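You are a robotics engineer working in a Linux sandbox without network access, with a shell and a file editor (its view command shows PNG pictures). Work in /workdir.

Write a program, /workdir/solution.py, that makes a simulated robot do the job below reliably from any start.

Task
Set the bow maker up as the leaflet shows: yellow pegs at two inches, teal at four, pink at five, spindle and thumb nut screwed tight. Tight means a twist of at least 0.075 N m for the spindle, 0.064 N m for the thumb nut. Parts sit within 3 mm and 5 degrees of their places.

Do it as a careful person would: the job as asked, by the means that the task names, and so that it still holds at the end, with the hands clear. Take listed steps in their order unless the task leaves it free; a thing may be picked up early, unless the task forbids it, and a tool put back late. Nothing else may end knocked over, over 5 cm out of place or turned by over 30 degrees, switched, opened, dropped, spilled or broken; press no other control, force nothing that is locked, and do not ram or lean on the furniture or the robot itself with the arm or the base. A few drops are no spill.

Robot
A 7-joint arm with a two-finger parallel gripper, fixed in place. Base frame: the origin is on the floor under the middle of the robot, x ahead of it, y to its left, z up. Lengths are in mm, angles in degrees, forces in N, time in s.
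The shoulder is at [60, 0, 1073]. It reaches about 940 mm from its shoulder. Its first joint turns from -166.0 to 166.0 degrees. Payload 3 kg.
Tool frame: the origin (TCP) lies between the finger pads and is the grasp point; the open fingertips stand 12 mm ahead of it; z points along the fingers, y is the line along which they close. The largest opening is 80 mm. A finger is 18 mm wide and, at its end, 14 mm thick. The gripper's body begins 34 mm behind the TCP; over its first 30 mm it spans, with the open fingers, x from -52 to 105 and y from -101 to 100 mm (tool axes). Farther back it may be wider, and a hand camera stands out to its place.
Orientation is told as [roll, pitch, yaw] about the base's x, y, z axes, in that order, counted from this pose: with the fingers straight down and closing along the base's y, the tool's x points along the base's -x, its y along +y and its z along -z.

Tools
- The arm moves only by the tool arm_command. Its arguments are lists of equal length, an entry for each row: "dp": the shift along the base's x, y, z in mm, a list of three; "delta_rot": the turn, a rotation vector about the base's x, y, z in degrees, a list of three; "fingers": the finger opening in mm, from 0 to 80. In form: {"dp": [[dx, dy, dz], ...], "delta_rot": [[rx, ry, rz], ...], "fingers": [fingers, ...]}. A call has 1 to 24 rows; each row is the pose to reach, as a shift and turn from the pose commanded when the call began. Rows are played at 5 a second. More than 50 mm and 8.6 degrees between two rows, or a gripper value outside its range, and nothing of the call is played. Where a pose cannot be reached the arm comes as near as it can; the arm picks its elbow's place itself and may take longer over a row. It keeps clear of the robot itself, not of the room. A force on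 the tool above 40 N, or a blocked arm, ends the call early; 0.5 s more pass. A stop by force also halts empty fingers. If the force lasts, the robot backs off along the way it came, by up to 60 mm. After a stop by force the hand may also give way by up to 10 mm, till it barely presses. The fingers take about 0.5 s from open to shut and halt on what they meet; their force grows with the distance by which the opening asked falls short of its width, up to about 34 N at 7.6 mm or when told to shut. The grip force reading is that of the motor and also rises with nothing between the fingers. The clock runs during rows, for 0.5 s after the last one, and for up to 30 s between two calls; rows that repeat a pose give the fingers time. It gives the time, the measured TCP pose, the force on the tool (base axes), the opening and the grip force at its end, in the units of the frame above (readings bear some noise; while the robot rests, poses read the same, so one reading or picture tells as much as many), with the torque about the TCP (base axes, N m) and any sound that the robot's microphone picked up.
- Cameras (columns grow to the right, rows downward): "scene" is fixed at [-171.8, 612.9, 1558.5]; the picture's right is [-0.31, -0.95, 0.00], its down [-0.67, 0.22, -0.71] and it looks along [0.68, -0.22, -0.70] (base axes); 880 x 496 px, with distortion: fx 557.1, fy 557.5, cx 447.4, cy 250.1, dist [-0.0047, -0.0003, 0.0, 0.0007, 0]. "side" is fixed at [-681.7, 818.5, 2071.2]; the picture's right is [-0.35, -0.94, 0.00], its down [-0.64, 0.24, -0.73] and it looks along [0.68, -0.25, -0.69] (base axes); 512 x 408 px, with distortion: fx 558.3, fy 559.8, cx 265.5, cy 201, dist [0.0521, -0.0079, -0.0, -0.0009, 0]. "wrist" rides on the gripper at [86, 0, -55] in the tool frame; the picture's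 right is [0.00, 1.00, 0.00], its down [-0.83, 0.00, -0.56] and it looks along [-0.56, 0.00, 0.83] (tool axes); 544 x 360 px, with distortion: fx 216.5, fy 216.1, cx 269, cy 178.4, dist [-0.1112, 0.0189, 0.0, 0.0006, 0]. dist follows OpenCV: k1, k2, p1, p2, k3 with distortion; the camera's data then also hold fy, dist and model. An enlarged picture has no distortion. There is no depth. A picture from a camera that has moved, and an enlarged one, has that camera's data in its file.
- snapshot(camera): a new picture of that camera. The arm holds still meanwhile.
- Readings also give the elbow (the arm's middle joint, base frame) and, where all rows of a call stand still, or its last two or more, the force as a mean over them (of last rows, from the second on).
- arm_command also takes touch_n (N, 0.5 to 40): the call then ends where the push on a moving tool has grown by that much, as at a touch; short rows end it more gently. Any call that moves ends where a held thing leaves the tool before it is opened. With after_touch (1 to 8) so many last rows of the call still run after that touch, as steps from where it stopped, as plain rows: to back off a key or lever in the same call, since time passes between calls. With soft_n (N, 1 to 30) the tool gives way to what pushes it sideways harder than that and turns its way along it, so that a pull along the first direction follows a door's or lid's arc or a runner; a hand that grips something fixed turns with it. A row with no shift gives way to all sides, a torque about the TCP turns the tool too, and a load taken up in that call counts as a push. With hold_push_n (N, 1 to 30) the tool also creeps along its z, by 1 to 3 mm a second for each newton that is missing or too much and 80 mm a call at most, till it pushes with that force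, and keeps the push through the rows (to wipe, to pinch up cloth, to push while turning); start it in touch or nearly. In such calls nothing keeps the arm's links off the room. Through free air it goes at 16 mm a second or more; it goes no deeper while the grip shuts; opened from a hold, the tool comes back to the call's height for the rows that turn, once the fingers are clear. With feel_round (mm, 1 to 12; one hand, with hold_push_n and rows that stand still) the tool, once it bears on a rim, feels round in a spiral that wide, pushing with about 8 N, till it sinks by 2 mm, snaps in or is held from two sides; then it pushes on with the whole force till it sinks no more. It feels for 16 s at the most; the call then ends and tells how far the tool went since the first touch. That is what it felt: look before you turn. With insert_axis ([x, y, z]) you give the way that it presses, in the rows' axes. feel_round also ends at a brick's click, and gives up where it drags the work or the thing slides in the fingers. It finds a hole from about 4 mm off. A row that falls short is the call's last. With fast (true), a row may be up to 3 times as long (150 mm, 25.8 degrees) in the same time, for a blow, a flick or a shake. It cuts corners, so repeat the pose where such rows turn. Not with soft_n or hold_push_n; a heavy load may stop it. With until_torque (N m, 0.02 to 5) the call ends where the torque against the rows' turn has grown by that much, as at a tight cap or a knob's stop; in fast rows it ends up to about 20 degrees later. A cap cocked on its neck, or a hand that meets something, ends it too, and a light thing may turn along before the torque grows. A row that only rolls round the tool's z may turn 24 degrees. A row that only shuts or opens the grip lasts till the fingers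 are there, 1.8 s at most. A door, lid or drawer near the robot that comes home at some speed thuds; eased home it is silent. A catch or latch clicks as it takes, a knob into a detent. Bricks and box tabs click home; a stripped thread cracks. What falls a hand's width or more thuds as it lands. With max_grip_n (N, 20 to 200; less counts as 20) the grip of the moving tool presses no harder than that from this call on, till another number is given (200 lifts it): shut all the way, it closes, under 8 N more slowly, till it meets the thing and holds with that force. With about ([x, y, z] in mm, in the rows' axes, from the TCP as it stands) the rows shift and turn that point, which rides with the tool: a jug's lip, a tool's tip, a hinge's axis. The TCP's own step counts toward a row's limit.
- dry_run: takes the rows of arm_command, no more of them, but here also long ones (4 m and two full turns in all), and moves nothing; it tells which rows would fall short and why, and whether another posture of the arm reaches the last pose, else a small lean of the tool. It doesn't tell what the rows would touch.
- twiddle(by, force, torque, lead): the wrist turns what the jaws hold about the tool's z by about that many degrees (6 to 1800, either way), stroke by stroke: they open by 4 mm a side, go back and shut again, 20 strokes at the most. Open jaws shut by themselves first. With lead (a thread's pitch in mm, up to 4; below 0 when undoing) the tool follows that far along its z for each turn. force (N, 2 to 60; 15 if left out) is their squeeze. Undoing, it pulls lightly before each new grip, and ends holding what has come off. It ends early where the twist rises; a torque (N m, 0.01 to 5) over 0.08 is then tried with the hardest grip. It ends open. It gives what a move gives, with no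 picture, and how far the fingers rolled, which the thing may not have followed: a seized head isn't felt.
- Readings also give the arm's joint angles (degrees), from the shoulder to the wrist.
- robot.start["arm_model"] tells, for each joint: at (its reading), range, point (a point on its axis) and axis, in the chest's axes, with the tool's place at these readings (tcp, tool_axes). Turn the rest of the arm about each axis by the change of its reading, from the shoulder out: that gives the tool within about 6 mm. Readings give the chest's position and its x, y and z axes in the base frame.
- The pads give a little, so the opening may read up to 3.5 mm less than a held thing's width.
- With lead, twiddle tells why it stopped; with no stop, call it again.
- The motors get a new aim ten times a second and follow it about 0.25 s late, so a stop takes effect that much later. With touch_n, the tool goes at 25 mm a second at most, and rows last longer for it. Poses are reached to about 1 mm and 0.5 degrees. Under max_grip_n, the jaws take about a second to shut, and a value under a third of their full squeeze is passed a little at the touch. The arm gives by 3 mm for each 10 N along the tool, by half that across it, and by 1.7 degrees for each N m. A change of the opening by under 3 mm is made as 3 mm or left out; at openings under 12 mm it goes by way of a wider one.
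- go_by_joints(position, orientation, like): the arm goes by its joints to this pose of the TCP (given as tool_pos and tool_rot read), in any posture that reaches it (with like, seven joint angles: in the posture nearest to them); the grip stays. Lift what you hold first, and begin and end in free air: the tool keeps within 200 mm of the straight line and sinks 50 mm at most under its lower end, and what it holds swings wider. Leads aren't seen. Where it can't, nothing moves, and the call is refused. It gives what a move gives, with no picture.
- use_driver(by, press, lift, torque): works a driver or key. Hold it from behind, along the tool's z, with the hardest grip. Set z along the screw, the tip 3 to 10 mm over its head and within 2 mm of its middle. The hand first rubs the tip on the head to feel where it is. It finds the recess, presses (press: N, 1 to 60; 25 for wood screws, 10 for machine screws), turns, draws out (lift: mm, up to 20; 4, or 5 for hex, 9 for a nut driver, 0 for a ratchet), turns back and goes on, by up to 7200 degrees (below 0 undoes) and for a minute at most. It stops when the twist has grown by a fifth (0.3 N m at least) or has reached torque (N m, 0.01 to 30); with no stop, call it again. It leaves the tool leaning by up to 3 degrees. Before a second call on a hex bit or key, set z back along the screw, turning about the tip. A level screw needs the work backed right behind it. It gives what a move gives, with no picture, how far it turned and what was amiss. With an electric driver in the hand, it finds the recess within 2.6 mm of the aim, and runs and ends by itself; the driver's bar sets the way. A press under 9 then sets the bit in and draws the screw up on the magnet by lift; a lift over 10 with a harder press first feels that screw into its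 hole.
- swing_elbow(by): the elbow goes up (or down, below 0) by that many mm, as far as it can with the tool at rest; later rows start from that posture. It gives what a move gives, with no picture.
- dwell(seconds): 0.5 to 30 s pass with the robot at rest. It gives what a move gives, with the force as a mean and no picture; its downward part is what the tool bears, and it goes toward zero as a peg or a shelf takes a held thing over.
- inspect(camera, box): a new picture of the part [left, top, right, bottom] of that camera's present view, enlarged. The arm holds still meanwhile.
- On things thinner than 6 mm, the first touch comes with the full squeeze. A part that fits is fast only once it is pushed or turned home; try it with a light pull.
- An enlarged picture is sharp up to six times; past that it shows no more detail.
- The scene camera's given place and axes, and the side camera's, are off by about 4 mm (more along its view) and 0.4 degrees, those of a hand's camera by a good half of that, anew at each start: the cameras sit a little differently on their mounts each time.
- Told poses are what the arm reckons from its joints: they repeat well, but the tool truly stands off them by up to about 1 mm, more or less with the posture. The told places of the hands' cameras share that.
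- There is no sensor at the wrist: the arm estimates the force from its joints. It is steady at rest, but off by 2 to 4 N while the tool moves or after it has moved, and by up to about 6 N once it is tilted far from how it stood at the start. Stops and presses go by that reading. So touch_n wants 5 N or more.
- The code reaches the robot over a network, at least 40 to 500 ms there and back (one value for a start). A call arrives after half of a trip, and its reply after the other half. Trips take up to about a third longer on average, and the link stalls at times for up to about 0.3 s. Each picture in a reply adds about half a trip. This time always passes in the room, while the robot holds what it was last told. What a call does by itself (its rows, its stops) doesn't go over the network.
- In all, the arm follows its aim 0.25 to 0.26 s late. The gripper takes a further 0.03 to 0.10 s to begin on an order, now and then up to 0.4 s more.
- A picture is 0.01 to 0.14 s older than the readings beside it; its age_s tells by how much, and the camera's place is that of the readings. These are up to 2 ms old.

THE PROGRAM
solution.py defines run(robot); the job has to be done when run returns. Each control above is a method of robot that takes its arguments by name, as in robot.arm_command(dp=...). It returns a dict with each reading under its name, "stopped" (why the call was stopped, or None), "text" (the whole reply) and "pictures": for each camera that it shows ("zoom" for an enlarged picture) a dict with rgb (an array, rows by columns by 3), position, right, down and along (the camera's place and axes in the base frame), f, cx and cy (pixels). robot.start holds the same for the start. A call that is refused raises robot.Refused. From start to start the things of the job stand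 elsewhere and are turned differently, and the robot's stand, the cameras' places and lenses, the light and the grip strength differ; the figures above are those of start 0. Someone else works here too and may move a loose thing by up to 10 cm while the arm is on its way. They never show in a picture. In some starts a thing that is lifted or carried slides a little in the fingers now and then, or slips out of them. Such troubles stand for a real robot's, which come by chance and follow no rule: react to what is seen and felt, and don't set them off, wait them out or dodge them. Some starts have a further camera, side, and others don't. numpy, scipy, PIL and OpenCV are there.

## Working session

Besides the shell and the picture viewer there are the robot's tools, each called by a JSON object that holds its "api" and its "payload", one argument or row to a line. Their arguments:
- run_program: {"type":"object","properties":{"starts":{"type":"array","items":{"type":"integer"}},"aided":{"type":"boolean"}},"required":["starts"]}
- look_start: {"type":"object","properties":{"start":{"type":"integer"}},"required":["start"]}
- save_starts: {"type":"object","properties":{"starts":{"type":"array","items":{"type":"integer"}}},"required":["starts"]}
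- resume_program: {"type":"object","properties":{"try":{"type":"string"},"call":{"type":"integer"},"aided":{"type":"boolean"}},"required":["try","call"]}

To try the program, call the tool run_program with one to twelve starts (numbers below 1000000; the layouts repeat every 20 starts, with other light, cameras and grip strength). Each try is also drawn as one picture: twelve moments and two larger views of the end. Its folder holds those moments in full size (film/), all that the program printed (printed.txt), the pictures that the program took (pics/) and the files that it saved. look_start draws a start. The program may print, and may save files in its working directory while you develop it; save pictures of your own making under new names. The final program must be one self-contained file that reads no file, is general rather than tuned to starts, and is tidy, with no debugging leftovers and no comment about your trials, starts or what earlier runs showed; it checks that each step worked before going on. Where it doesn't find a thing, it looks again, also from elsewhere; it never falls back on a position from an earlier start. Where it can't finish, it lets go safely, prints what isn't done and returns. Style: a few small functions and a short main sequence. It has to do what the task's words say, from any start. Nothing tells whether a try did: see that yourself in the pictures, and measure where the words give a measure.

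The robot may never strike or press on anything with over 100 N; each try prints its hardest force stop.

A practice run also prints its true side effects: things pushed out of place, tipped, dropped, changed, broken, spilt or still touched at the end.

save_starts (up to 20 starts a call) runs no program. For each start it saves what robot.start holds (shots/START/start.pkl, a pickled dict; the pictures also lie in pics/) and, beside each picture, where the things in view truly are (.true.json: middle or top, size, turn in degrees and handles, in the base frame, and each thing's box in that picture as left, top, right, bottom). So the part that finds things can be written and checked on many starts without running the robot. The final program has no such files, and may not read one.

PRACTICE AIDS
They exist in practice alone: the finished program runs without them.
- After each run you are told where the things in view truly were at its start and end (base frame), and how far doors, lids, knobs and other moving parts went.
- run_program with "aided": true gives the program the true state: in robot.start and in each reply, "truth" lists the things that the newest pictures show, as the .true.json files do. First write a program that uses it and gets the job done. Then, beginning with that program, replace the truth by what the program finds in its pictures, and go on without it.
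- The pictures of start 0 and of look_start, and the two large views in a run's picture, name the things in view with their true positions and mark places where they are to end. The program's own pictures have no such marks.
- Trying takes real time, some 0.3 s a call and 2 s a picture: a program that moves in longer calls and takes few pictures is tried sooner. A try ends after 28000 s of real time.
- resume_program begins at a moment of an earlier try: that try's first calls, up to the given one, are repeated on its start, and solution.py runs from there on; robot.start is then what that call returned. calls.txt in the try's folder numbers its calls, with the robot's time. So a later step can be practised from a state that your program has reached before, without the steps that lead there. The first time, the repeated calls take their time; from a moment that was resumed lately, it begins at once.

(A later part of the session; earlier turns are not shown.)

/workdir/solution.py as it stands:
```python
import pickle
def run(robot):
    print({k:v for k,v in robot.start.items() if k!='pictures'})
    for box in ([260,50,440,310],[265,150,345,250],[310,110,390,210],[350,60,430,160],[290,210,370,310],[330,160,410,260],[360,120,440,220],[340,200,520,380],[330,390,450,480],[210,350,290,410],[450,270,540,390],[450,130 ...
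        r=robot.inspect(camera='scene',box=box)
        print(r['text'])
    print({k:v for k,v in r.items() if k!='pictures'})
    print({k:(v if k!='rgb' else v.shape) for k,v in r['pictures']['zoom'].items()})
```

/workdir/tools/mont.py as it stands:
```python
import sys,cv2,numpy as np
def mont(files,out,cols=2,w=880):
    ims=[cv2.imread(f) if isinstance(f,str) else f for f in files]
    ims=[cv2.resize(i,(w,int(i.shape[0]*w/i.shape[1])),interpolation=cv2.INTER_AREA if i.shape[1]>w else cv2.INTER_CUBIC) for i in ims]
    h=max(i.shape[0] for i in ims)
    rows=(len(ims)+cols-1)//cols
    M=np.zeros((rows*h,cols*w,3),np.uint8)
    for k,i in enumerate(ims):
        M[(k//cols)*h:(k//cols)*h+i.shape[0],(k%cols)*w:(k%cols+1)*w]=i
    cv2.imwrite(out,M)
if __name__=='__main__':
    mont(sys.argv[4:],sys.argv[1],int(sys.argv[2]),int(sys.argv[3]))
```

View /workdir/v/a.png

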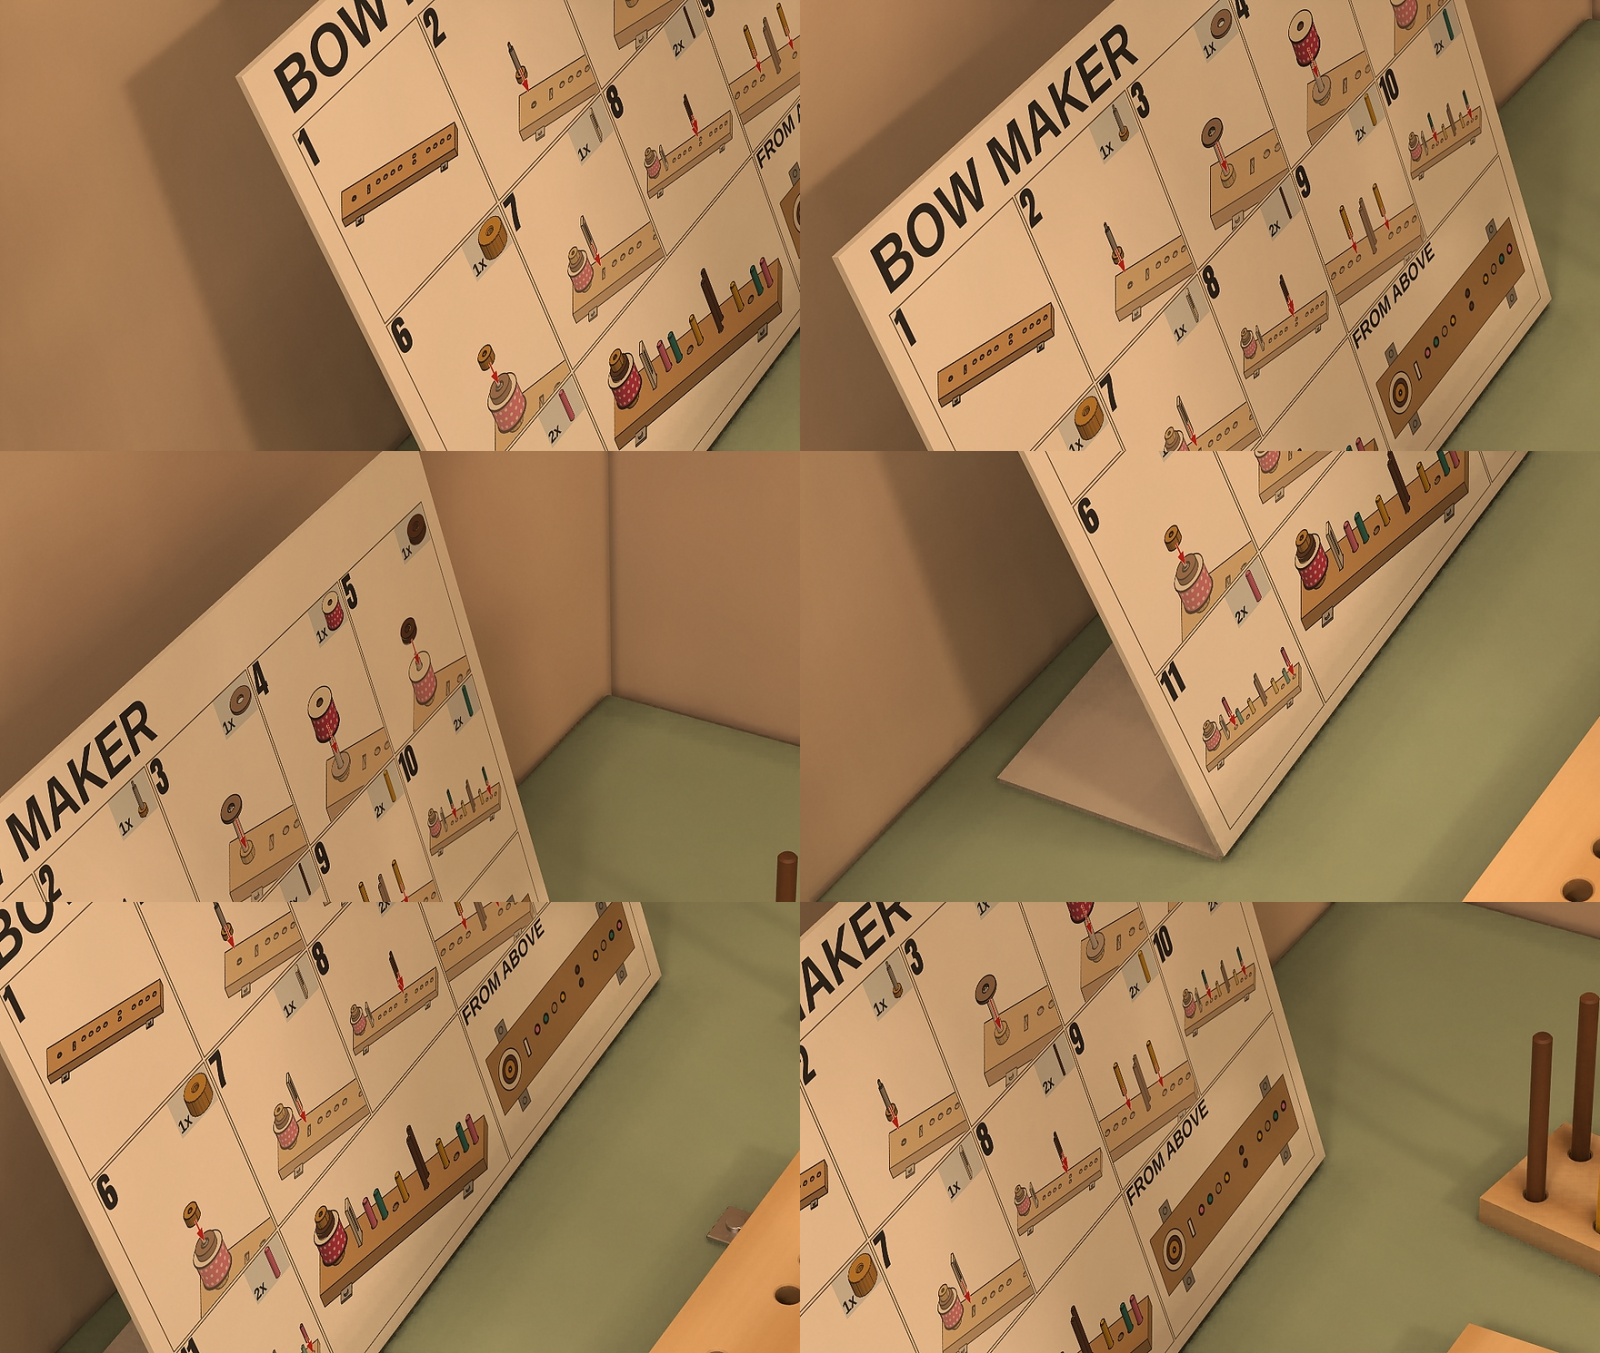

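View /workdir/v/b.png

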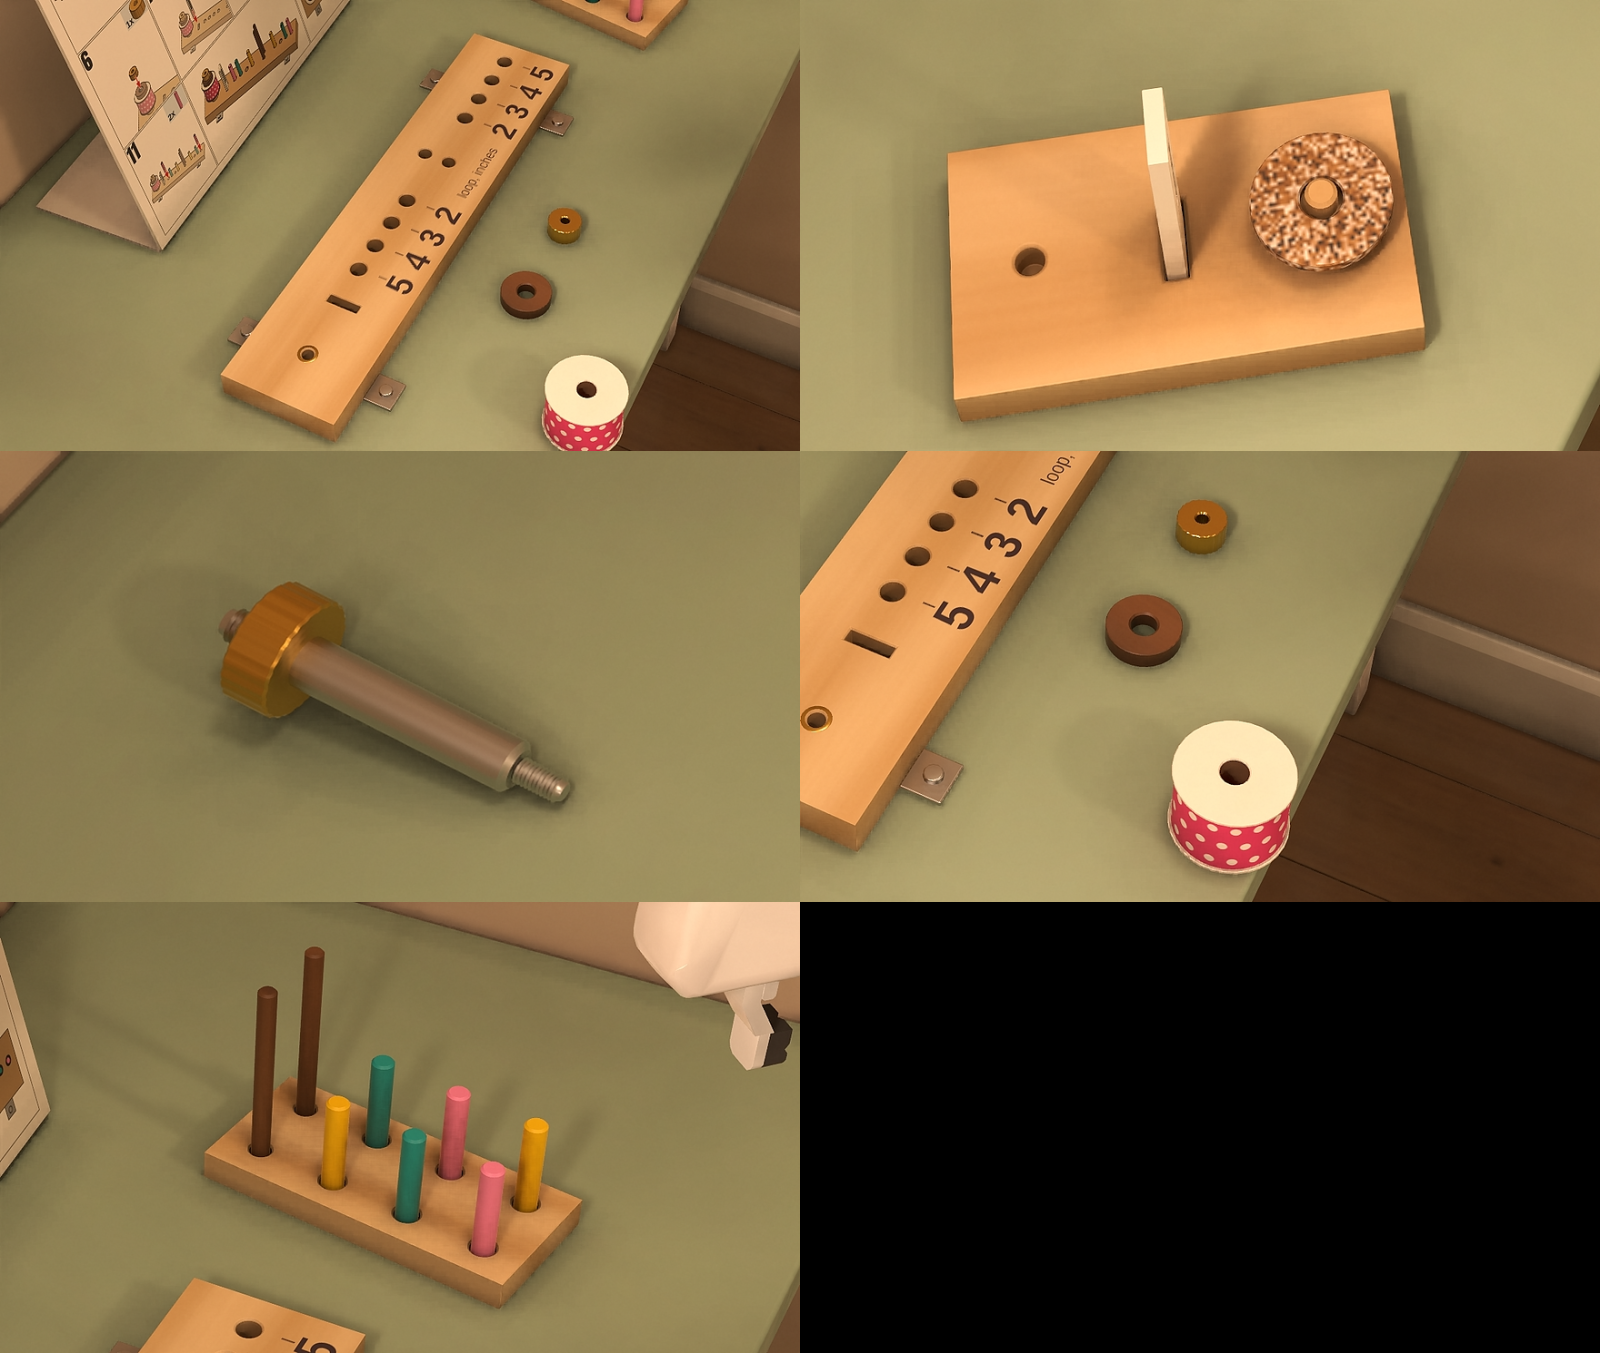

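```bash
cd /workdir; python3 - <<'E'
import pickle,cv2,sys,json
sys.path.insert(0,'tools')
from mont import mont
ims=[]
for s in range(20):
    d=pickle.load(open(f'shots/{s}/start.pkl','rb'))
    im=d['pictures']['scene']['rgb'][:,:,::-1].copy()
    cv2.putText(im,str(s),(10,40),0,1.3,(255,255,255),3)
    ims.append(im)
    T=json.load(open(f'shots/{s}/pics/000_scene.true.json'))['things']
    print(s,d['tool_pos'],d['tool_rot'],d['chest position'],d['pictures']['scene']['position'],list(d['pictures']),len(T))
    for t in T:
        if t['name'] not in('loop peg','tall dowel'): print('    ',t['name'],t['centre'],t['size'],t['yaw'],t['tilt']) if s<3 or t['name'] in('spindle',) else 0
mont(ims[:6],'v/a.png',2,880);mont(ims[6:12],'v/b.png',2,880);mont(ims[12:],'v/c.png',2,880)
E
```

```text
0 [484.3, 101.8, 1007.9] [-0.1, 0.0, 0.1] [-0.0, -0.1, 1073.0] [-171.8  612.9 1558.5] ['scene', 'wrist', 'side'] 15
     ribbon guide [231.0, 578.0, 785.0] [6.0, 24.0, 82.0] 81.0 0
     cork washer [224.0, 533.0, 766.0] [44.0, 44.0, 4.0] -9.0 0
     dotted ribbon reel [299.0, 354.0, 760.0] [55.0, 55.0, 40.0] -161.0 0
     wooden disc [411.0, 354.0, 745.0] [38.0, 38.0, 10.0] -150.0 0
     spindle [396.0, 771.0, 750.0] [28.0, 28.0, 89.0] 173.0 98
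     thumb nut [463.0, 302.0, 747.0] [26.0, 26.0, 14.0] -130.0 0
     peg block [732.0, 177.0, 748.0] [80.0, 176.0, 16.0] -54.0 0
1 [182.0, 425.3, 999.7] [-0.1, 0.0, 0.0] [0.1, -0.0, 1072.9] [-174.6  734.6 1460.2] ['scene', 'wrist', 'side'] 15
     ribbon guide [301.0, 728.0, 785.0] [6.0, 24.0, 82.0] 8.0 0
     cork washer [255.0, 721.0, 766.0] [44.0, 44.0, 4.0] -82.0 0
     dotted ribbon reel [259.0, 559.0, 760.0] [55.0, 55.0, 40.0] -90.0 0
     wooden disc [564.0, 586.0, 745.0] [38.0, 38.0, 10.0] -53.0 0
     spindle [409.0, 714.0, 750.0] [28.0, 28.0, 89.0] 168.0 98
     thumb nut [478.0, 400.0, 747.0] [26.0, 26.0, 14.0] 90.0 0
     spindle block [299.0, 728.0, 756.0] [80.0, 140.0, 32.0] -82.0 0
2 [483.6, -39.9, 1005.5] [0.0, 0.0, 0.0] [0.1, -0.0, 1072.9] [-345.9  608.9 1718. ] ['scene', 'wrist', 'side'] 14
     ribbon guide [353.0, 647.0, 785.0] [6.0, 24.0, 82.0] 45.0 0
     cork washer [320.0, 614.0, 766.0] [44.0, 44.0, 4.0] -45.0 0
     dotted ribbon reel [720.0, 410.0, 760.0] [55.0, 55.0, 40.0] 83.0 0
     wooden disc [407.0, 392.0, 745.0] [38.0, 38.0, 10.0] 80.0 0
     spindle [399.0, 614.0, 750.0] [28.0, 28.0, 89.0] -21.0 98
     thumb nut [489.0, 310.0, 747.0] [26.0, 26.0, 14.0] 139.0 0
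3 [71.7, 410.0, 1071.6] [0.0, 0.0, 0.0] [0.1, -0.1, 1073.1] [-257.6  526.6 1890.8] ['scene', 'wrist', 'side'] 14
     spindle [410.0, 656.0, 751.0] [28.0, 28.0, 89.0] -65.0 97
4 [231.8, 393.4, 1000.7] [0.0, 0.0, 0.0] [-0.0, -0.1, 1073.1] [-398.2  729.5 1359.5] ['scene', 'wrist', 'side'] 16
     spindle [172.0, 704.0, 750.0] [28.0, 28.0, 89.0] -131.0 98
5 [398.7, 276.5, 1021.7] [0.0, 0.0, 0.1] [-0.0, 0.0, 1072.9] [-389.3  868.3 1594.1] ['scene', 'wrist', 'side'] 15
     spindle [450.0, 639.0, 750.0] [28.0, 28.0, 89.0] -33.0 98
6 [370.0, 297.6, 1014.6] [0.0, 0.0, 0.0] [0.0, -0.1, 1073.1] [-220.4 1280.7 1957. ] ['scene', 'wrist', 'side'] 16
     spindle [527.0, 442.0, 750.0] [28.0, 28.0, 89.0] 138.0 98
7 [463.9, 272.5, 1067.2] [0.0, 0.0, 0.0] [-0.1, -0.1, 1072.9] [-171.   532.3 1567.5] ['scene', 'wrist', 'side'] 16
     spindle [541.0, 548.0, 750.0] [28.0, 28.0, 89.0] 92.0 98
8 [436.7, 210.2, 984.5] [0.0, 0.0, 0.0] [0.2, 0.0, 1073.2] [-327.6  332.4 1446.3] ['scene', 'wrist', 'side'] 16
     spindle [507.0, 447.0, 750.0] [28.0, 28.0, 89.0] -59.0 98
9 [118.3, 429.6, 1053.4] [0.0, 0.0, 0.0] [0.0, -0.2, 1073.0] [ -82.2  728.2 1529. ] ['scene', 'wrist', 'side'] 15
     spindle [376.0, 687.0, 750.0] [28.0, 28.0, 89.0] -144.0 98
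10 [428.2, 228.0, 1017.6] [0.0, 0.0, 0.0] [0.1, 0.1, 1072.9] [-669.1  369.3 1576.2] ['scene', 'wrist', 'side'] 16
     spindle [297.0, 578.0, 750.0] [28.0, 28.0, 89.0] -19.0 98
11 [184.2, 389.2, 1046.5] [0.0, -0.1, 0.1] [0.2, 0.0, 1073.0] [ 528.3 -286.8 1579. ] ['scene', 'wrist', 'side'] 15
     spindle [485.0, 526.0, 750.0] [28.0, 28.0, 89.0] 17.0 98
12 [437.5, 350.2, 986.9] [0.1, -0.1, -0.1] [-0.2, 0.0, 1073.0] [  -9.8 1041.1 1684.2] ['scene', 'wrist', 'side'] 16
     spindle [520.0, 520.0, 750.0] [28.0, 28.0, 89.0] -155.0 98
13 [448.9, -23.2, 1064.3] [-0.1, 0.2, -0.1] [0.0, 0.0, 1072.8] [-134.1  707.1 1370.7] ['scene', 'wrist', 'side'] 14
     spindle [510.0, 556.0, 750.0] [28.0, 28.0, 89.0] -28.0 98
14 [470.8, 204.6, 1007.7] [0.0, 0.0, -0.1] [-0.1, 0.1, 1072.8] [ 205.5 -526.9 1647.9] ['scene', 'wrist', 'side'] 16
     spindle [644.0, 8.0, 750.0] [28.0, 28.0, 89.0] 146.0 98
15 [470.8, -115.8, 1019.9] [0.0, 0.0, 0.1] [0.0, 0.1, 1073.0] [ -62.1  348.8 1527.6] ['scene', 'wrist', 'side'] 14
     spindle [623.0, 495.0, 750.0] [28.0, 28.0, 89.0] -169.0 98
16 [482.1, 277.6, 1000.9] [0.0, 0.0, 0.0] [0.2, 0.0, 1072.9] [-594.4  672.  1526.3] ['scene', 'wrist', 'side'] 16
     spindle [293.0, 597.0, 750.0] [28.0, 28.0, 89.0] 120.0 98
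17 [316.1, 456.3, 1022.4] [0.0, 0.0, 0.0] [0.1, -0.0, 1073.1] [ 503.7 -318.7 1604.9] ['scene', 'wrist', 'side'] 16
     spindle [427.0, 497.0, 750.0] [28.0, 28.0, 89.0] -112.0 98
18 [446.8, 222.7, 1057.1] [0.0, 0.0, 0.1] [-0.0, 0.0, 1072.9] [-484.5  696.1 1783.2] ['scene', 'wrist', 'side'] 16
     spindle [361.0, 758.0, 750.0] [28.0, 28.0, 89.0] 106.0 98
19 [221.1, 345.3, 1034.9] [0.0, 0.1, 0.0] [0.0, -0.2, 1073.0] [ 443.4 -201.  1640.3] ['scene', 'wrist', 'side'] 15
     spindle [436.0, 638.0, 750.0] [28.0, 28.0, 89.0] 53.0 98
```

View /workdir/v/a.png

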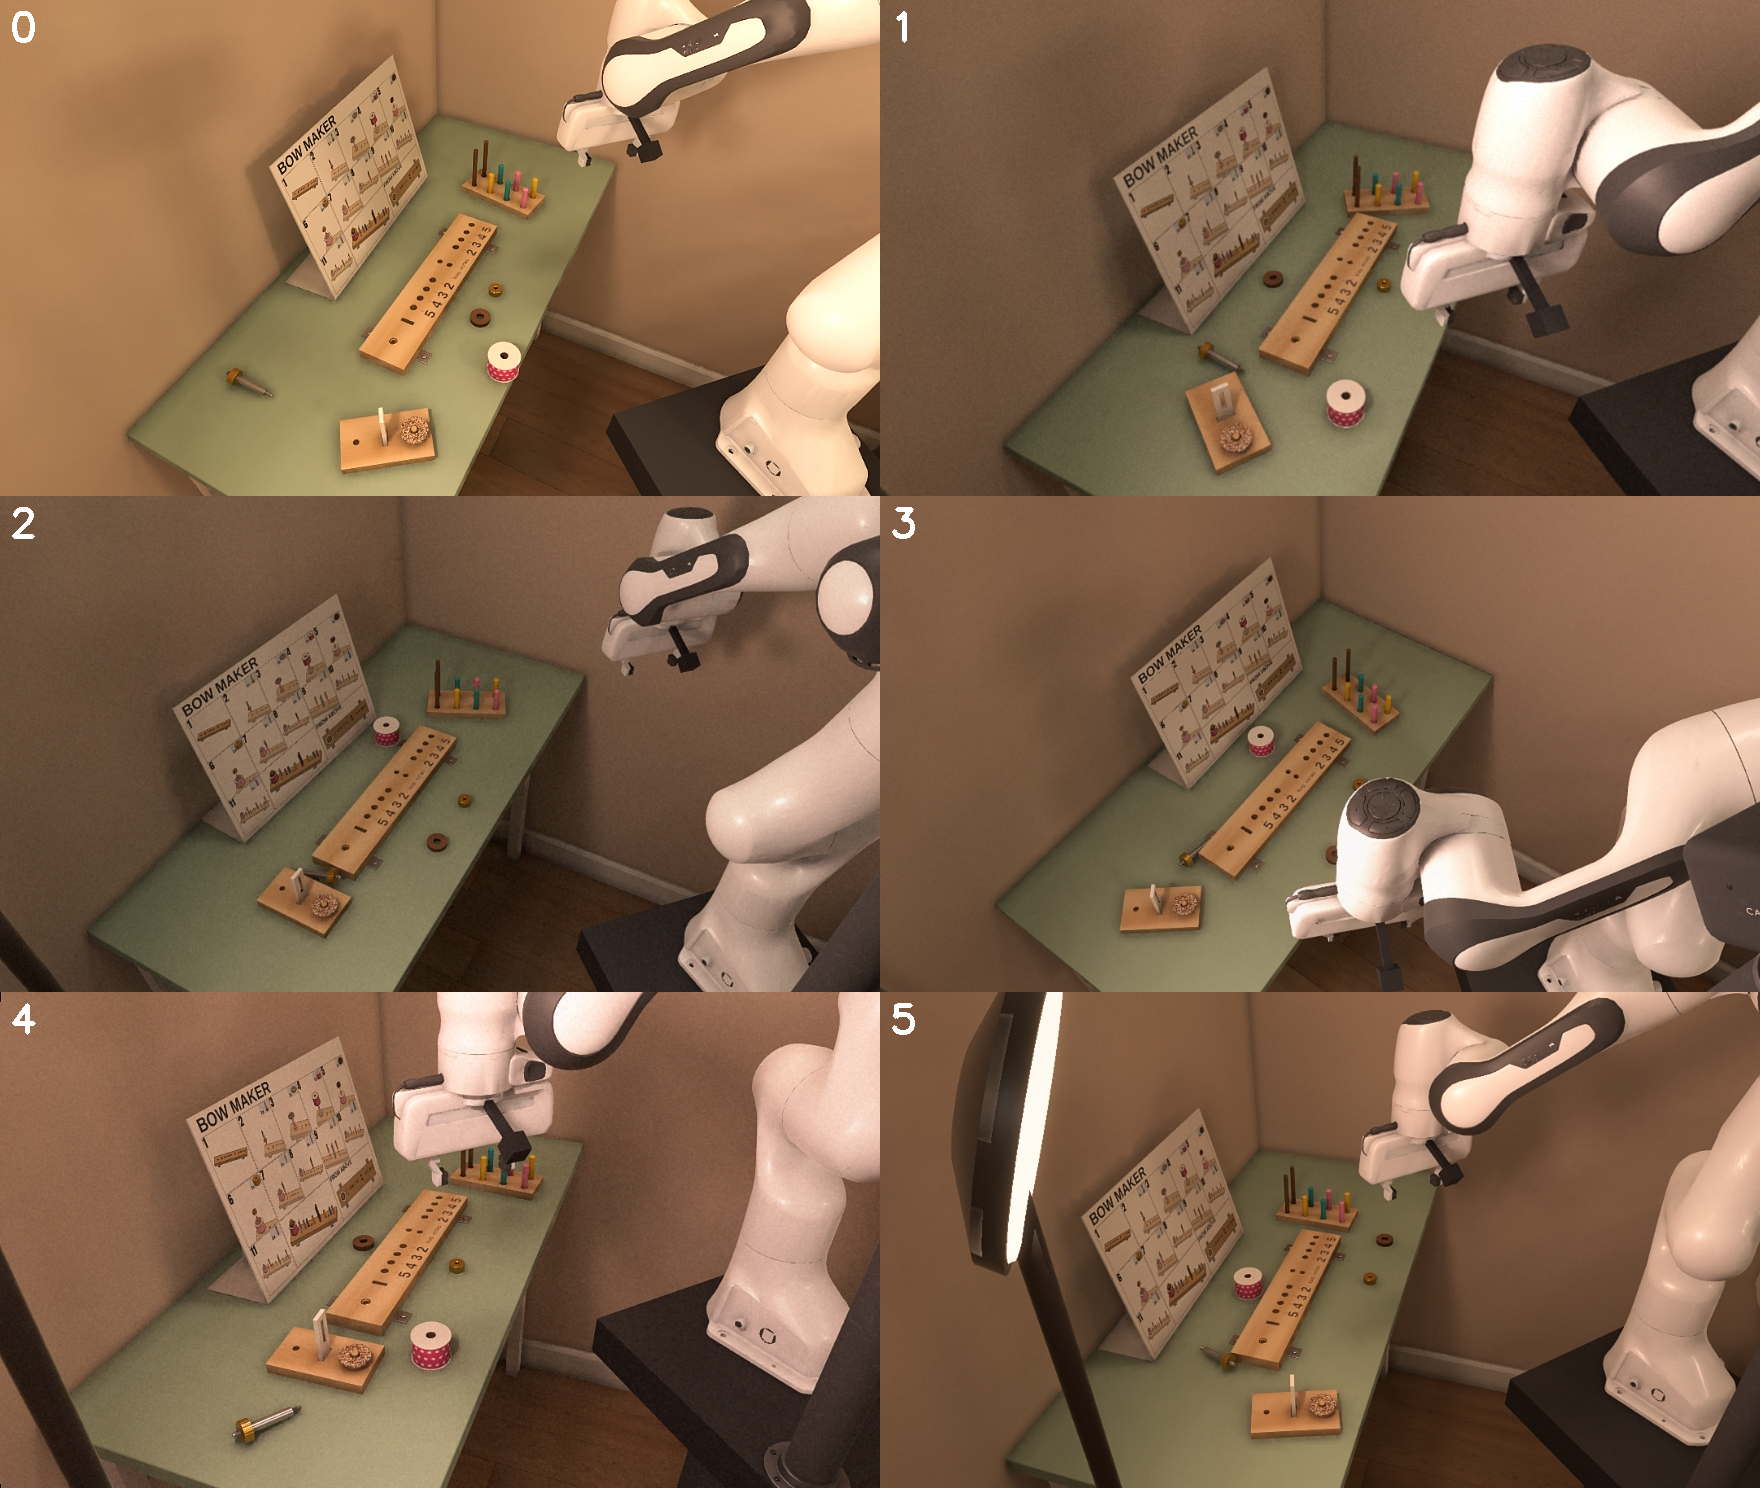

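View /workdir/v/b.png

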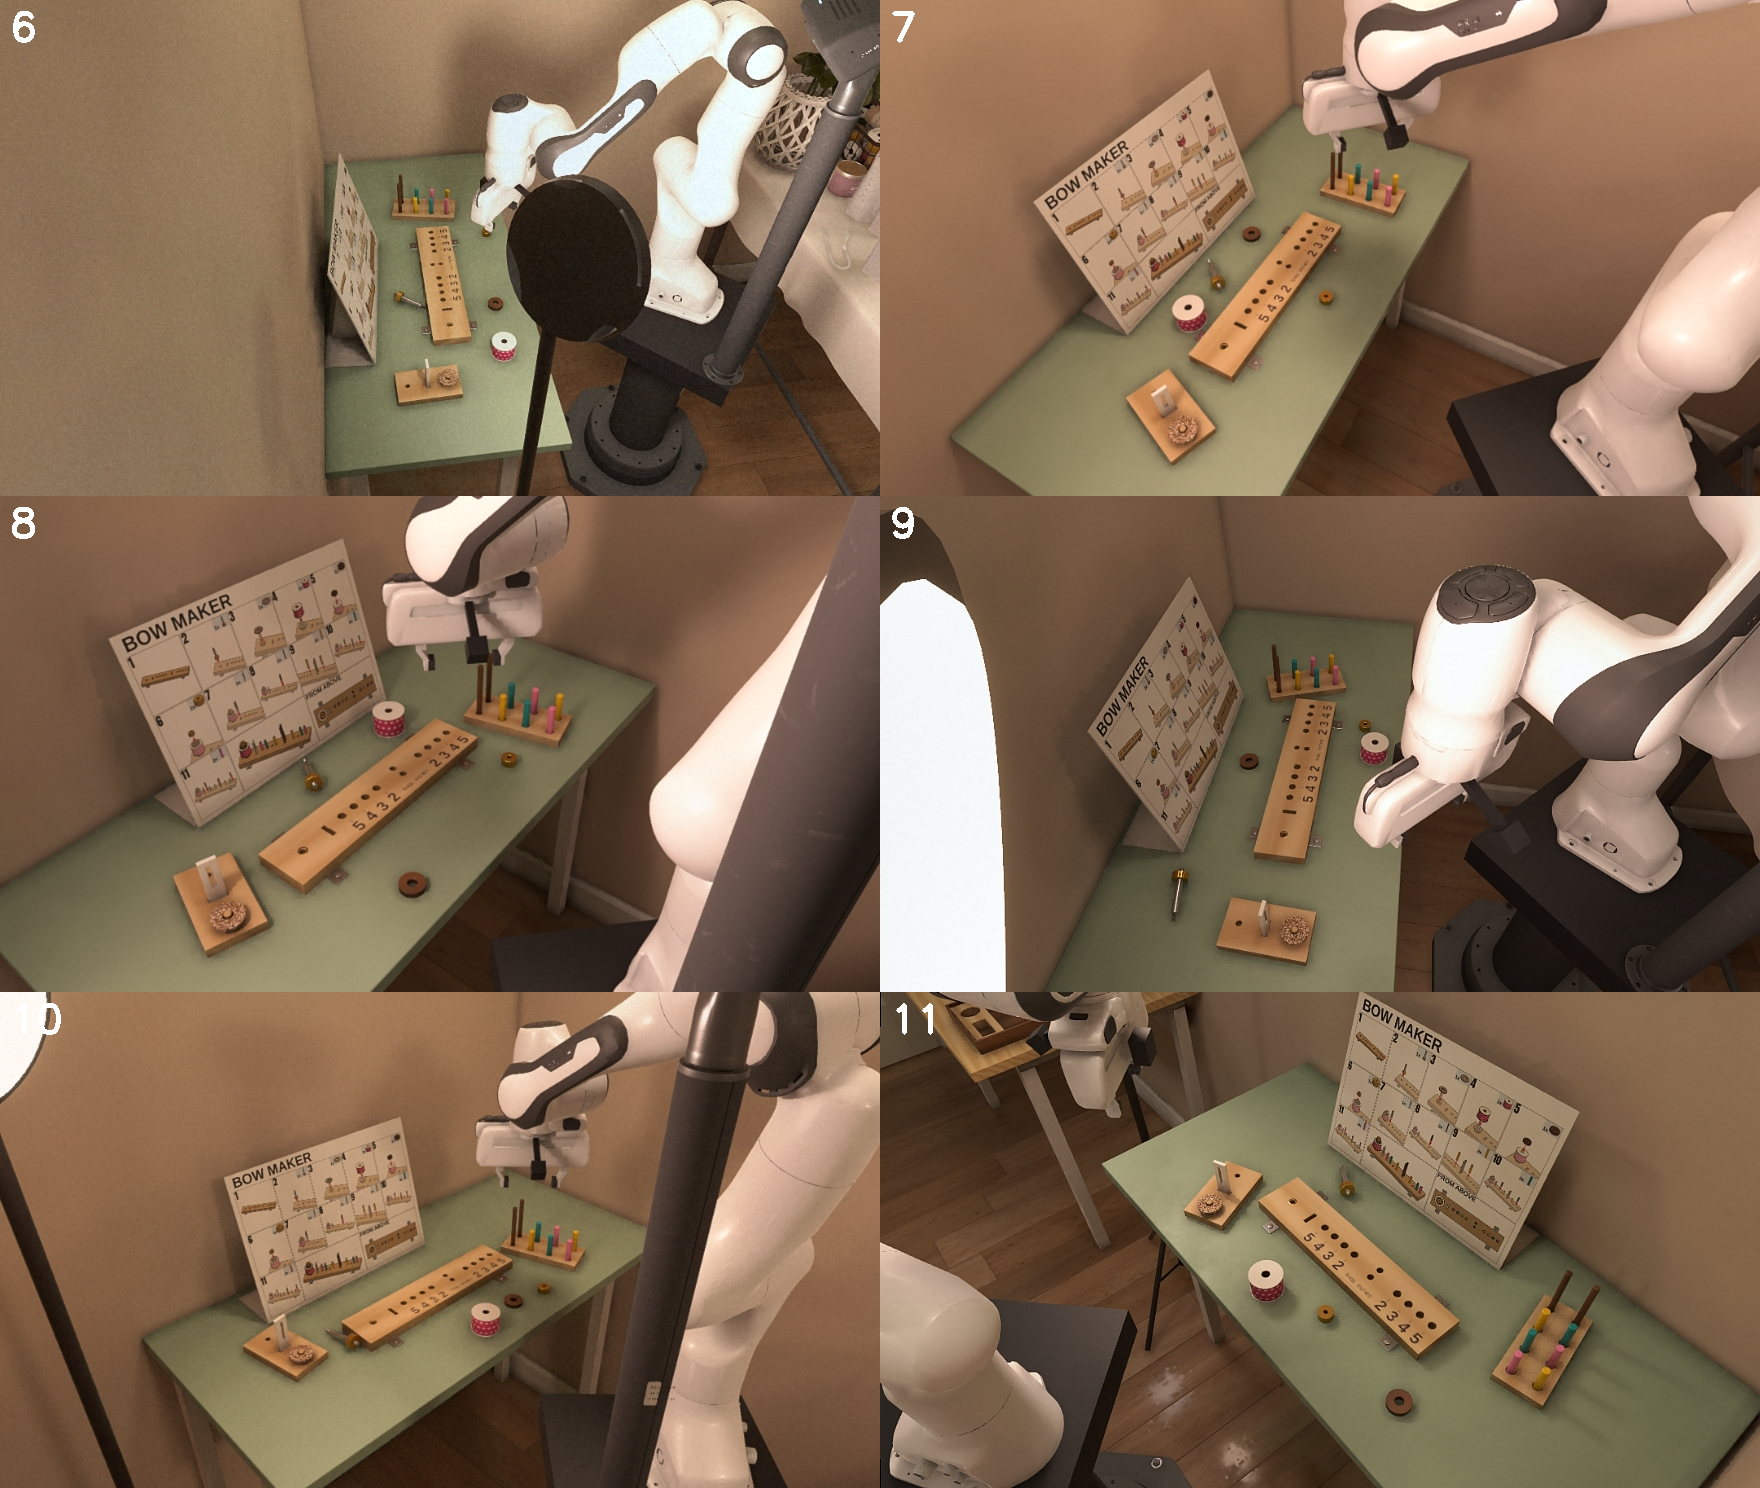

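View /workdir/v/c.png

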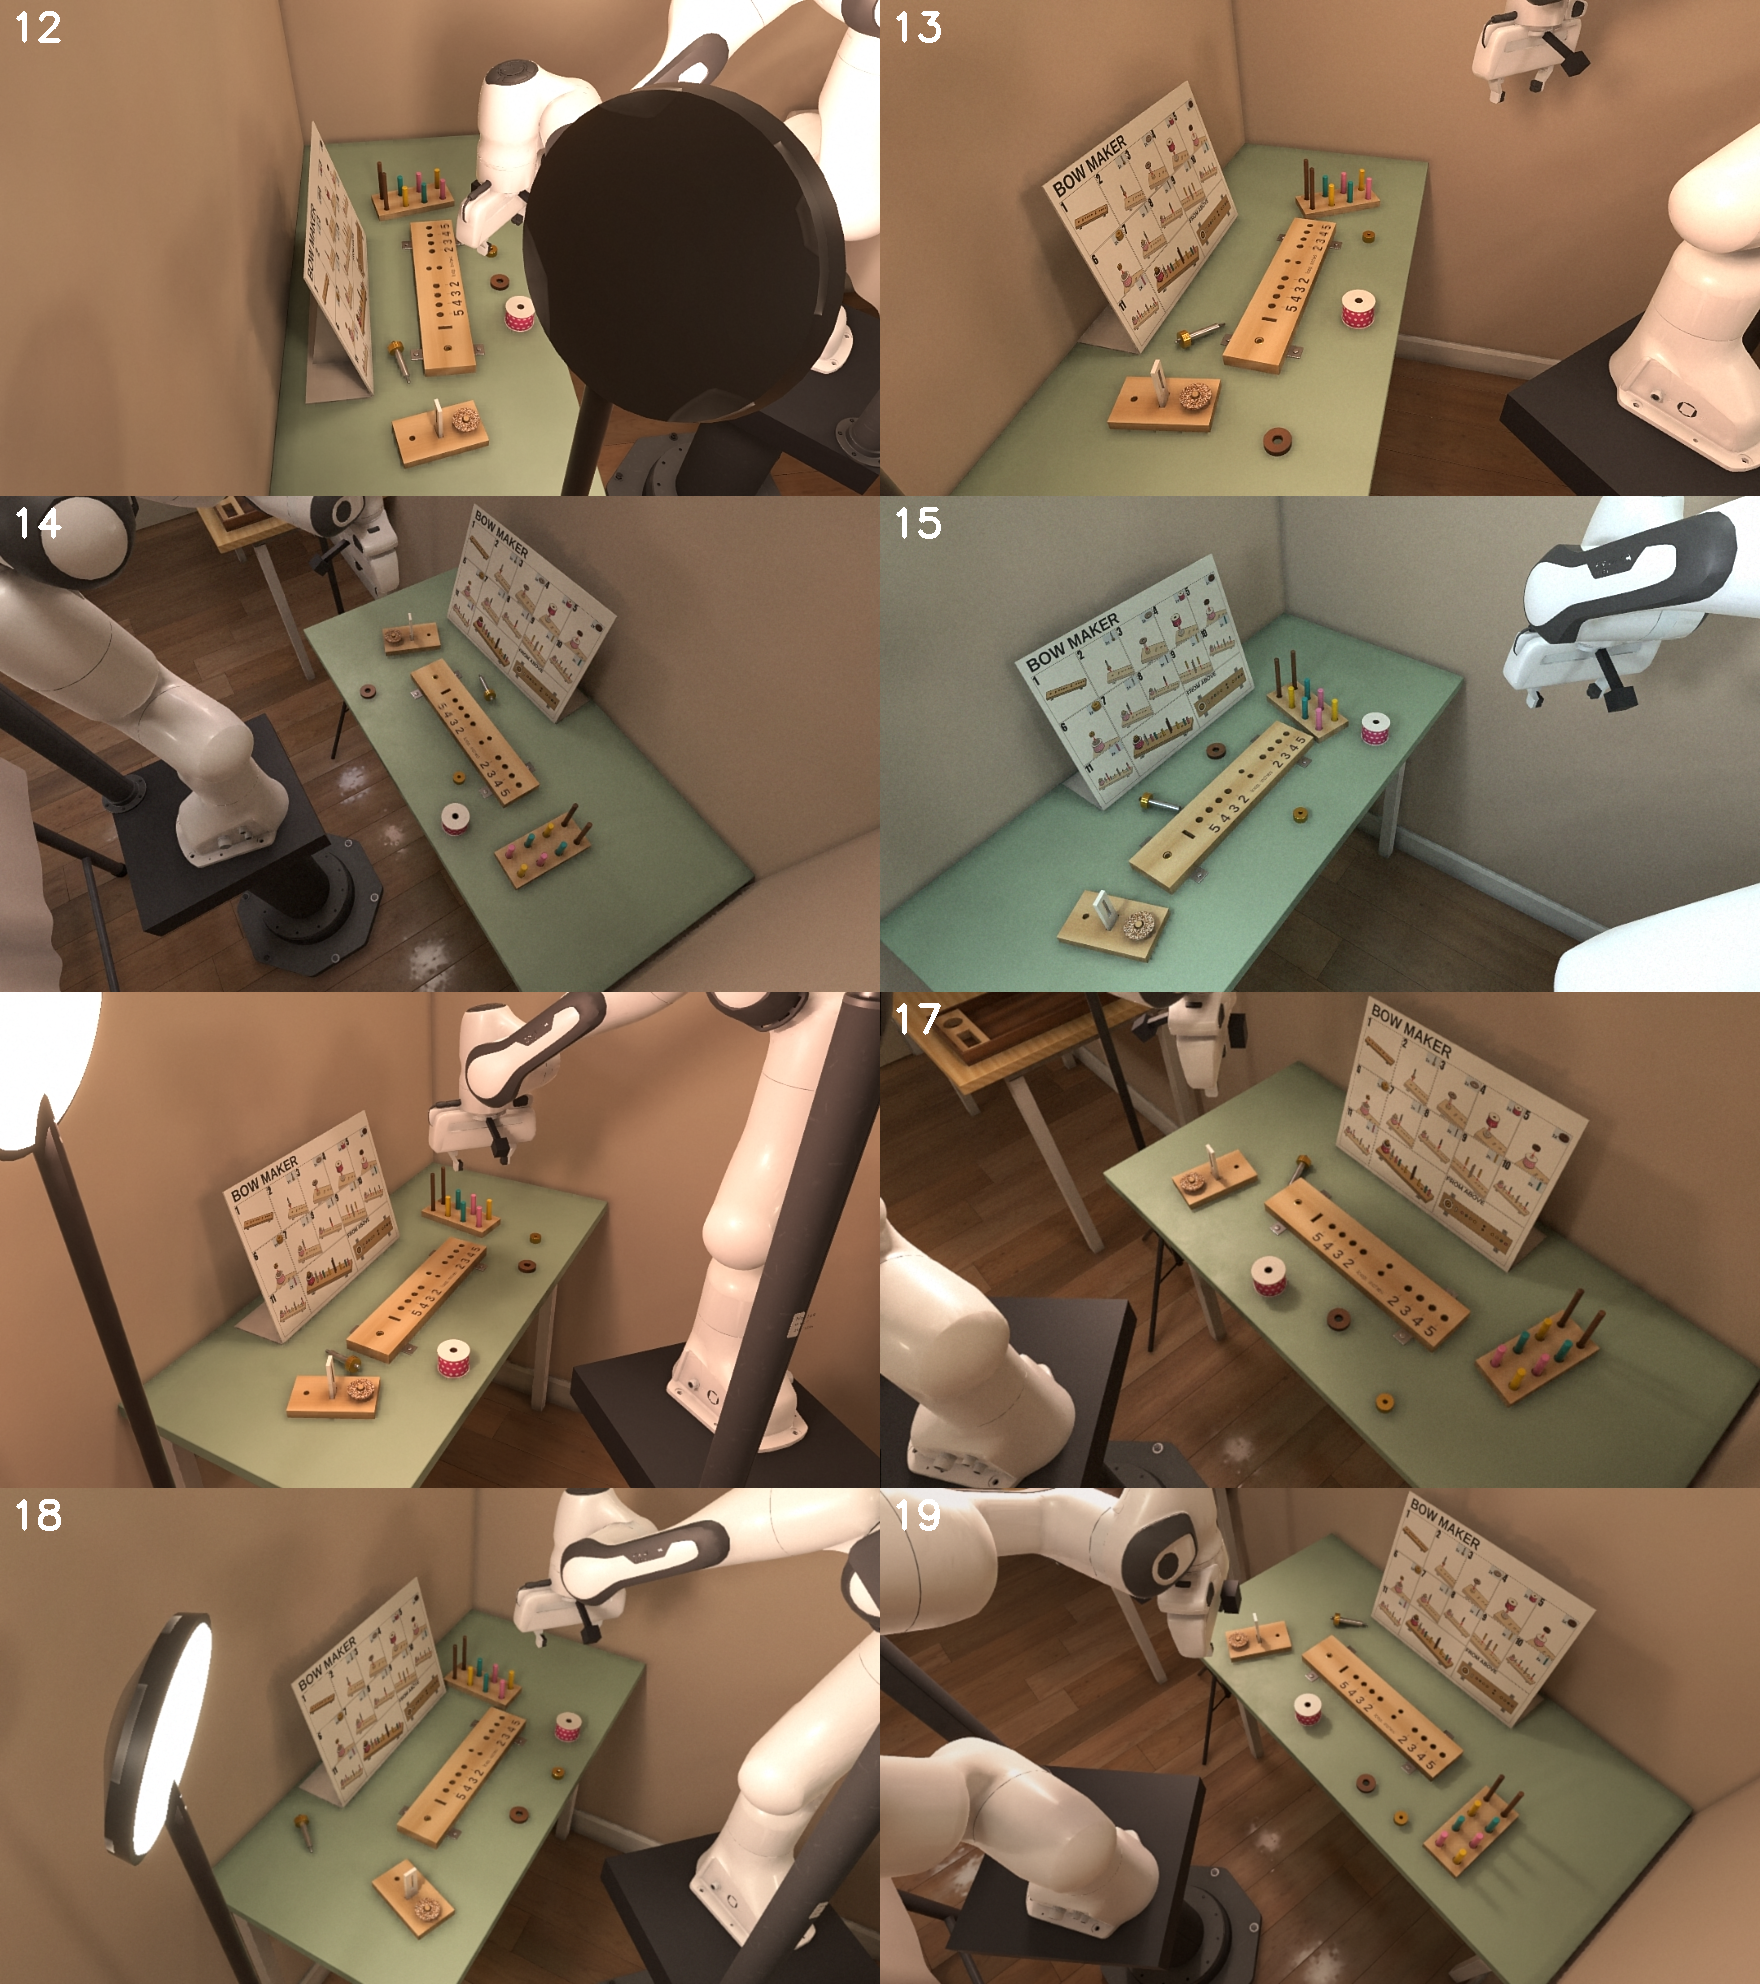

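```bash
cd /workdir; mkdir -p src exp
cat > exp/base.py <<'E'
import numpy as np, cv2, pickle
from scipy.spatial.transform import Rotation as Rot
R0=np.diag([-1.,1,-1])
def rotv(v): return Rot.from_rotvec(np.array(v,float),degrees=True).as_matrix()
def down(yaw): return rotv([0,0,yaw])@R0
class A:
    def __init__(s,robot):
        s.r=robot; s.take(robot.start); s.f=min(80,s.last['gripper_width']); s.log=[]
        s.w=dict(f=216.5,fy=216.1,cx=269,cy=178.4,dist=[-0.1112,0.0189,0,0.0006,0])
    def take(s,r):
        if 'tool_pos' in r:
            s.last=r; s.p=np.array(r['tool_pos'],float); s.R=Rot.from_euler('xyz',r['tool_rot'],degrees=True).as_matrix()@R0
        return r
    def show(s,tag=''):
        r=s.last; print(tag,r['clock'],r['tool_pos'],r['tool_rot'],'F',r['force'],'T',r['ft_torque'],'w',r['gripper_width'],r['gripper_force'],r['stopped'],r.get('sound',''))
    def move(s,p=None,R=None,f=None,step=40,rstep=8,hold=0,**k):
        p=s.p if p is None else np.array(p,float); R=s.R if R is None else R
        if f is not None: s.f=f
        while True:
            d=p-s.p; w=Rot.from_matrix(R@s.R.T).as_rotvec(degrees=True)
            n=max(1,int(np.ceil(max(np.linalg.norm(d)/step,np.linalg.norm(w)/rstep))))
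            ts=([(i+1)/n for i in range(n)]+[1]*hold)[:24]
            r=s.take(s.r.arm_command(dp=[(d*t).tolist() for t in ts],delta_rot=[(w*t).tolist() for t in ts],fingers=[s.f]*len(ts),**k))
            if n<=24 or r['stopped']: return r
    def grip(s,f,n=1,**k):
        s.f=f; return s.take(s.r.arm_command(dp=[[0,0,0]]*n,delta_rot=[[0,0,0]]*n,fingers=[f]*n,**k))
    def wcam(s):
        return dict(s.w,position=s.p+s.R@[86,0,-55],right=s.R@[0,1,0],down=s.R@[-.827,0,-.562],along=s.R@[-.562,0,.827])
    def zoom(s,P,rad,cam='wrist',tag=''):
        c=s.wcam() if cam=='wrist' else s.r.start['pictures'][cam]
        M=np.array([c['right'],c['down'],c['along']]); q=M@(np.array(P)-c['position'])
        u=cv2.projectPoints(q[None],np.zeros(3),np.zeros(3),np.array([[c['f'],0,c['cx']],[0,c['fy'],c['cy']],[0,0,1.]]),np.array(c['dist'],float))[0].ravel()
        W,H=(544,360) if cam=='wrist' else c['rgb'].shape[1::-1]
        h=min(H/2,max(H/12,rad*c['f']/q[2])); w=h*W/H
        x=np.clip(u[0],w,W-w); y=np.clip(u[1],h,H-h)
        r=s.r.inspect(camera=cam,box=[int(x-w),int(y-h),int(x+w),int(y+h)])
        return s.keep(r['pictures']['zoom'],tag,cam,r)
    def snap(s,cam='wrist',tag=''):
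        r=s.r.snapshot(camera=cam); return s.keep(r['pictures'][cam],tag,cam,r)
    def keep(s,pic,tag,cam,r):
        pic=dict(pic,tag=tag,cam=cam,p=s.p,R=s.R,q=s.last['joint angles'],truth=r.get('truth'),width=s.last['gripper_width']); s.log.append(pic); return pic
    def dump(s): pickle.dump(s.log,open('log.pkl','wb'))
E
cat > exp/e1.py <<'E'
def run(robot):
    a=A(robot)
    try:
        C=np.array([500,400,760.]); u=np.array([np.cos(np.radians(-43)),np.sin(np.radians(-43)),0]); v=np.array([-u[1],u[0],0])
        r=a.move(C+[0,0,240]-40*v,down(47)); print(r['text']); print(list(r),list(r.get('pictures',{})))
        r=robot.snapshot(camera='wrist'); print(r['text'],list(r))
        a.snap(tag='over')
        for s in (-170,-85,0,85,170):
            t=C+s*u+[0,0,130]+40*v
            a.move(t,down(47)); a.show('mv'); print('   err',(a.p-t).round(2))
            a.move(t,down(47)); print('   err',(a.p-t).round(2))
            a.grip(80); print('   err',(a.p-t).round(2))
            a.zoom(C+s*u,60,tag='board')
        for yaw,off in((-40,0),(0,0),(47,0),(90,0),(137,0),(200,-40)):
            t=C+[0,0,170]+off*v
            a.move(t,down(yaw),hold=2); a.show('yaw'); print(a.last['joint angles'])
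            a.zoom(C,110,tag='cal')
            a.zoom(a.p+[0,0,60],110,'scene',tag='hand')
        a.move(C+[0,0,170],down(47),hold=2)
        a.zoom(a.p,30,tag='fing'); a.grip(12); a.show('g'); a.zoom(a.p,20,tag='fing'); a.snap(tag='fing'); a.grip(0);a.show('g'); a.zoom(a.p,20,tag='fing')
        print(robot.dry_run(dp=[[0,0,-50],[500,0,0]],delta_rot=[[0,0,0],[0,0,200]],fingers=[80,80]))
    finally: a.dump()
E
cat exp/base.py exp/e1.py > solution.py
```

```text
(no output)
```

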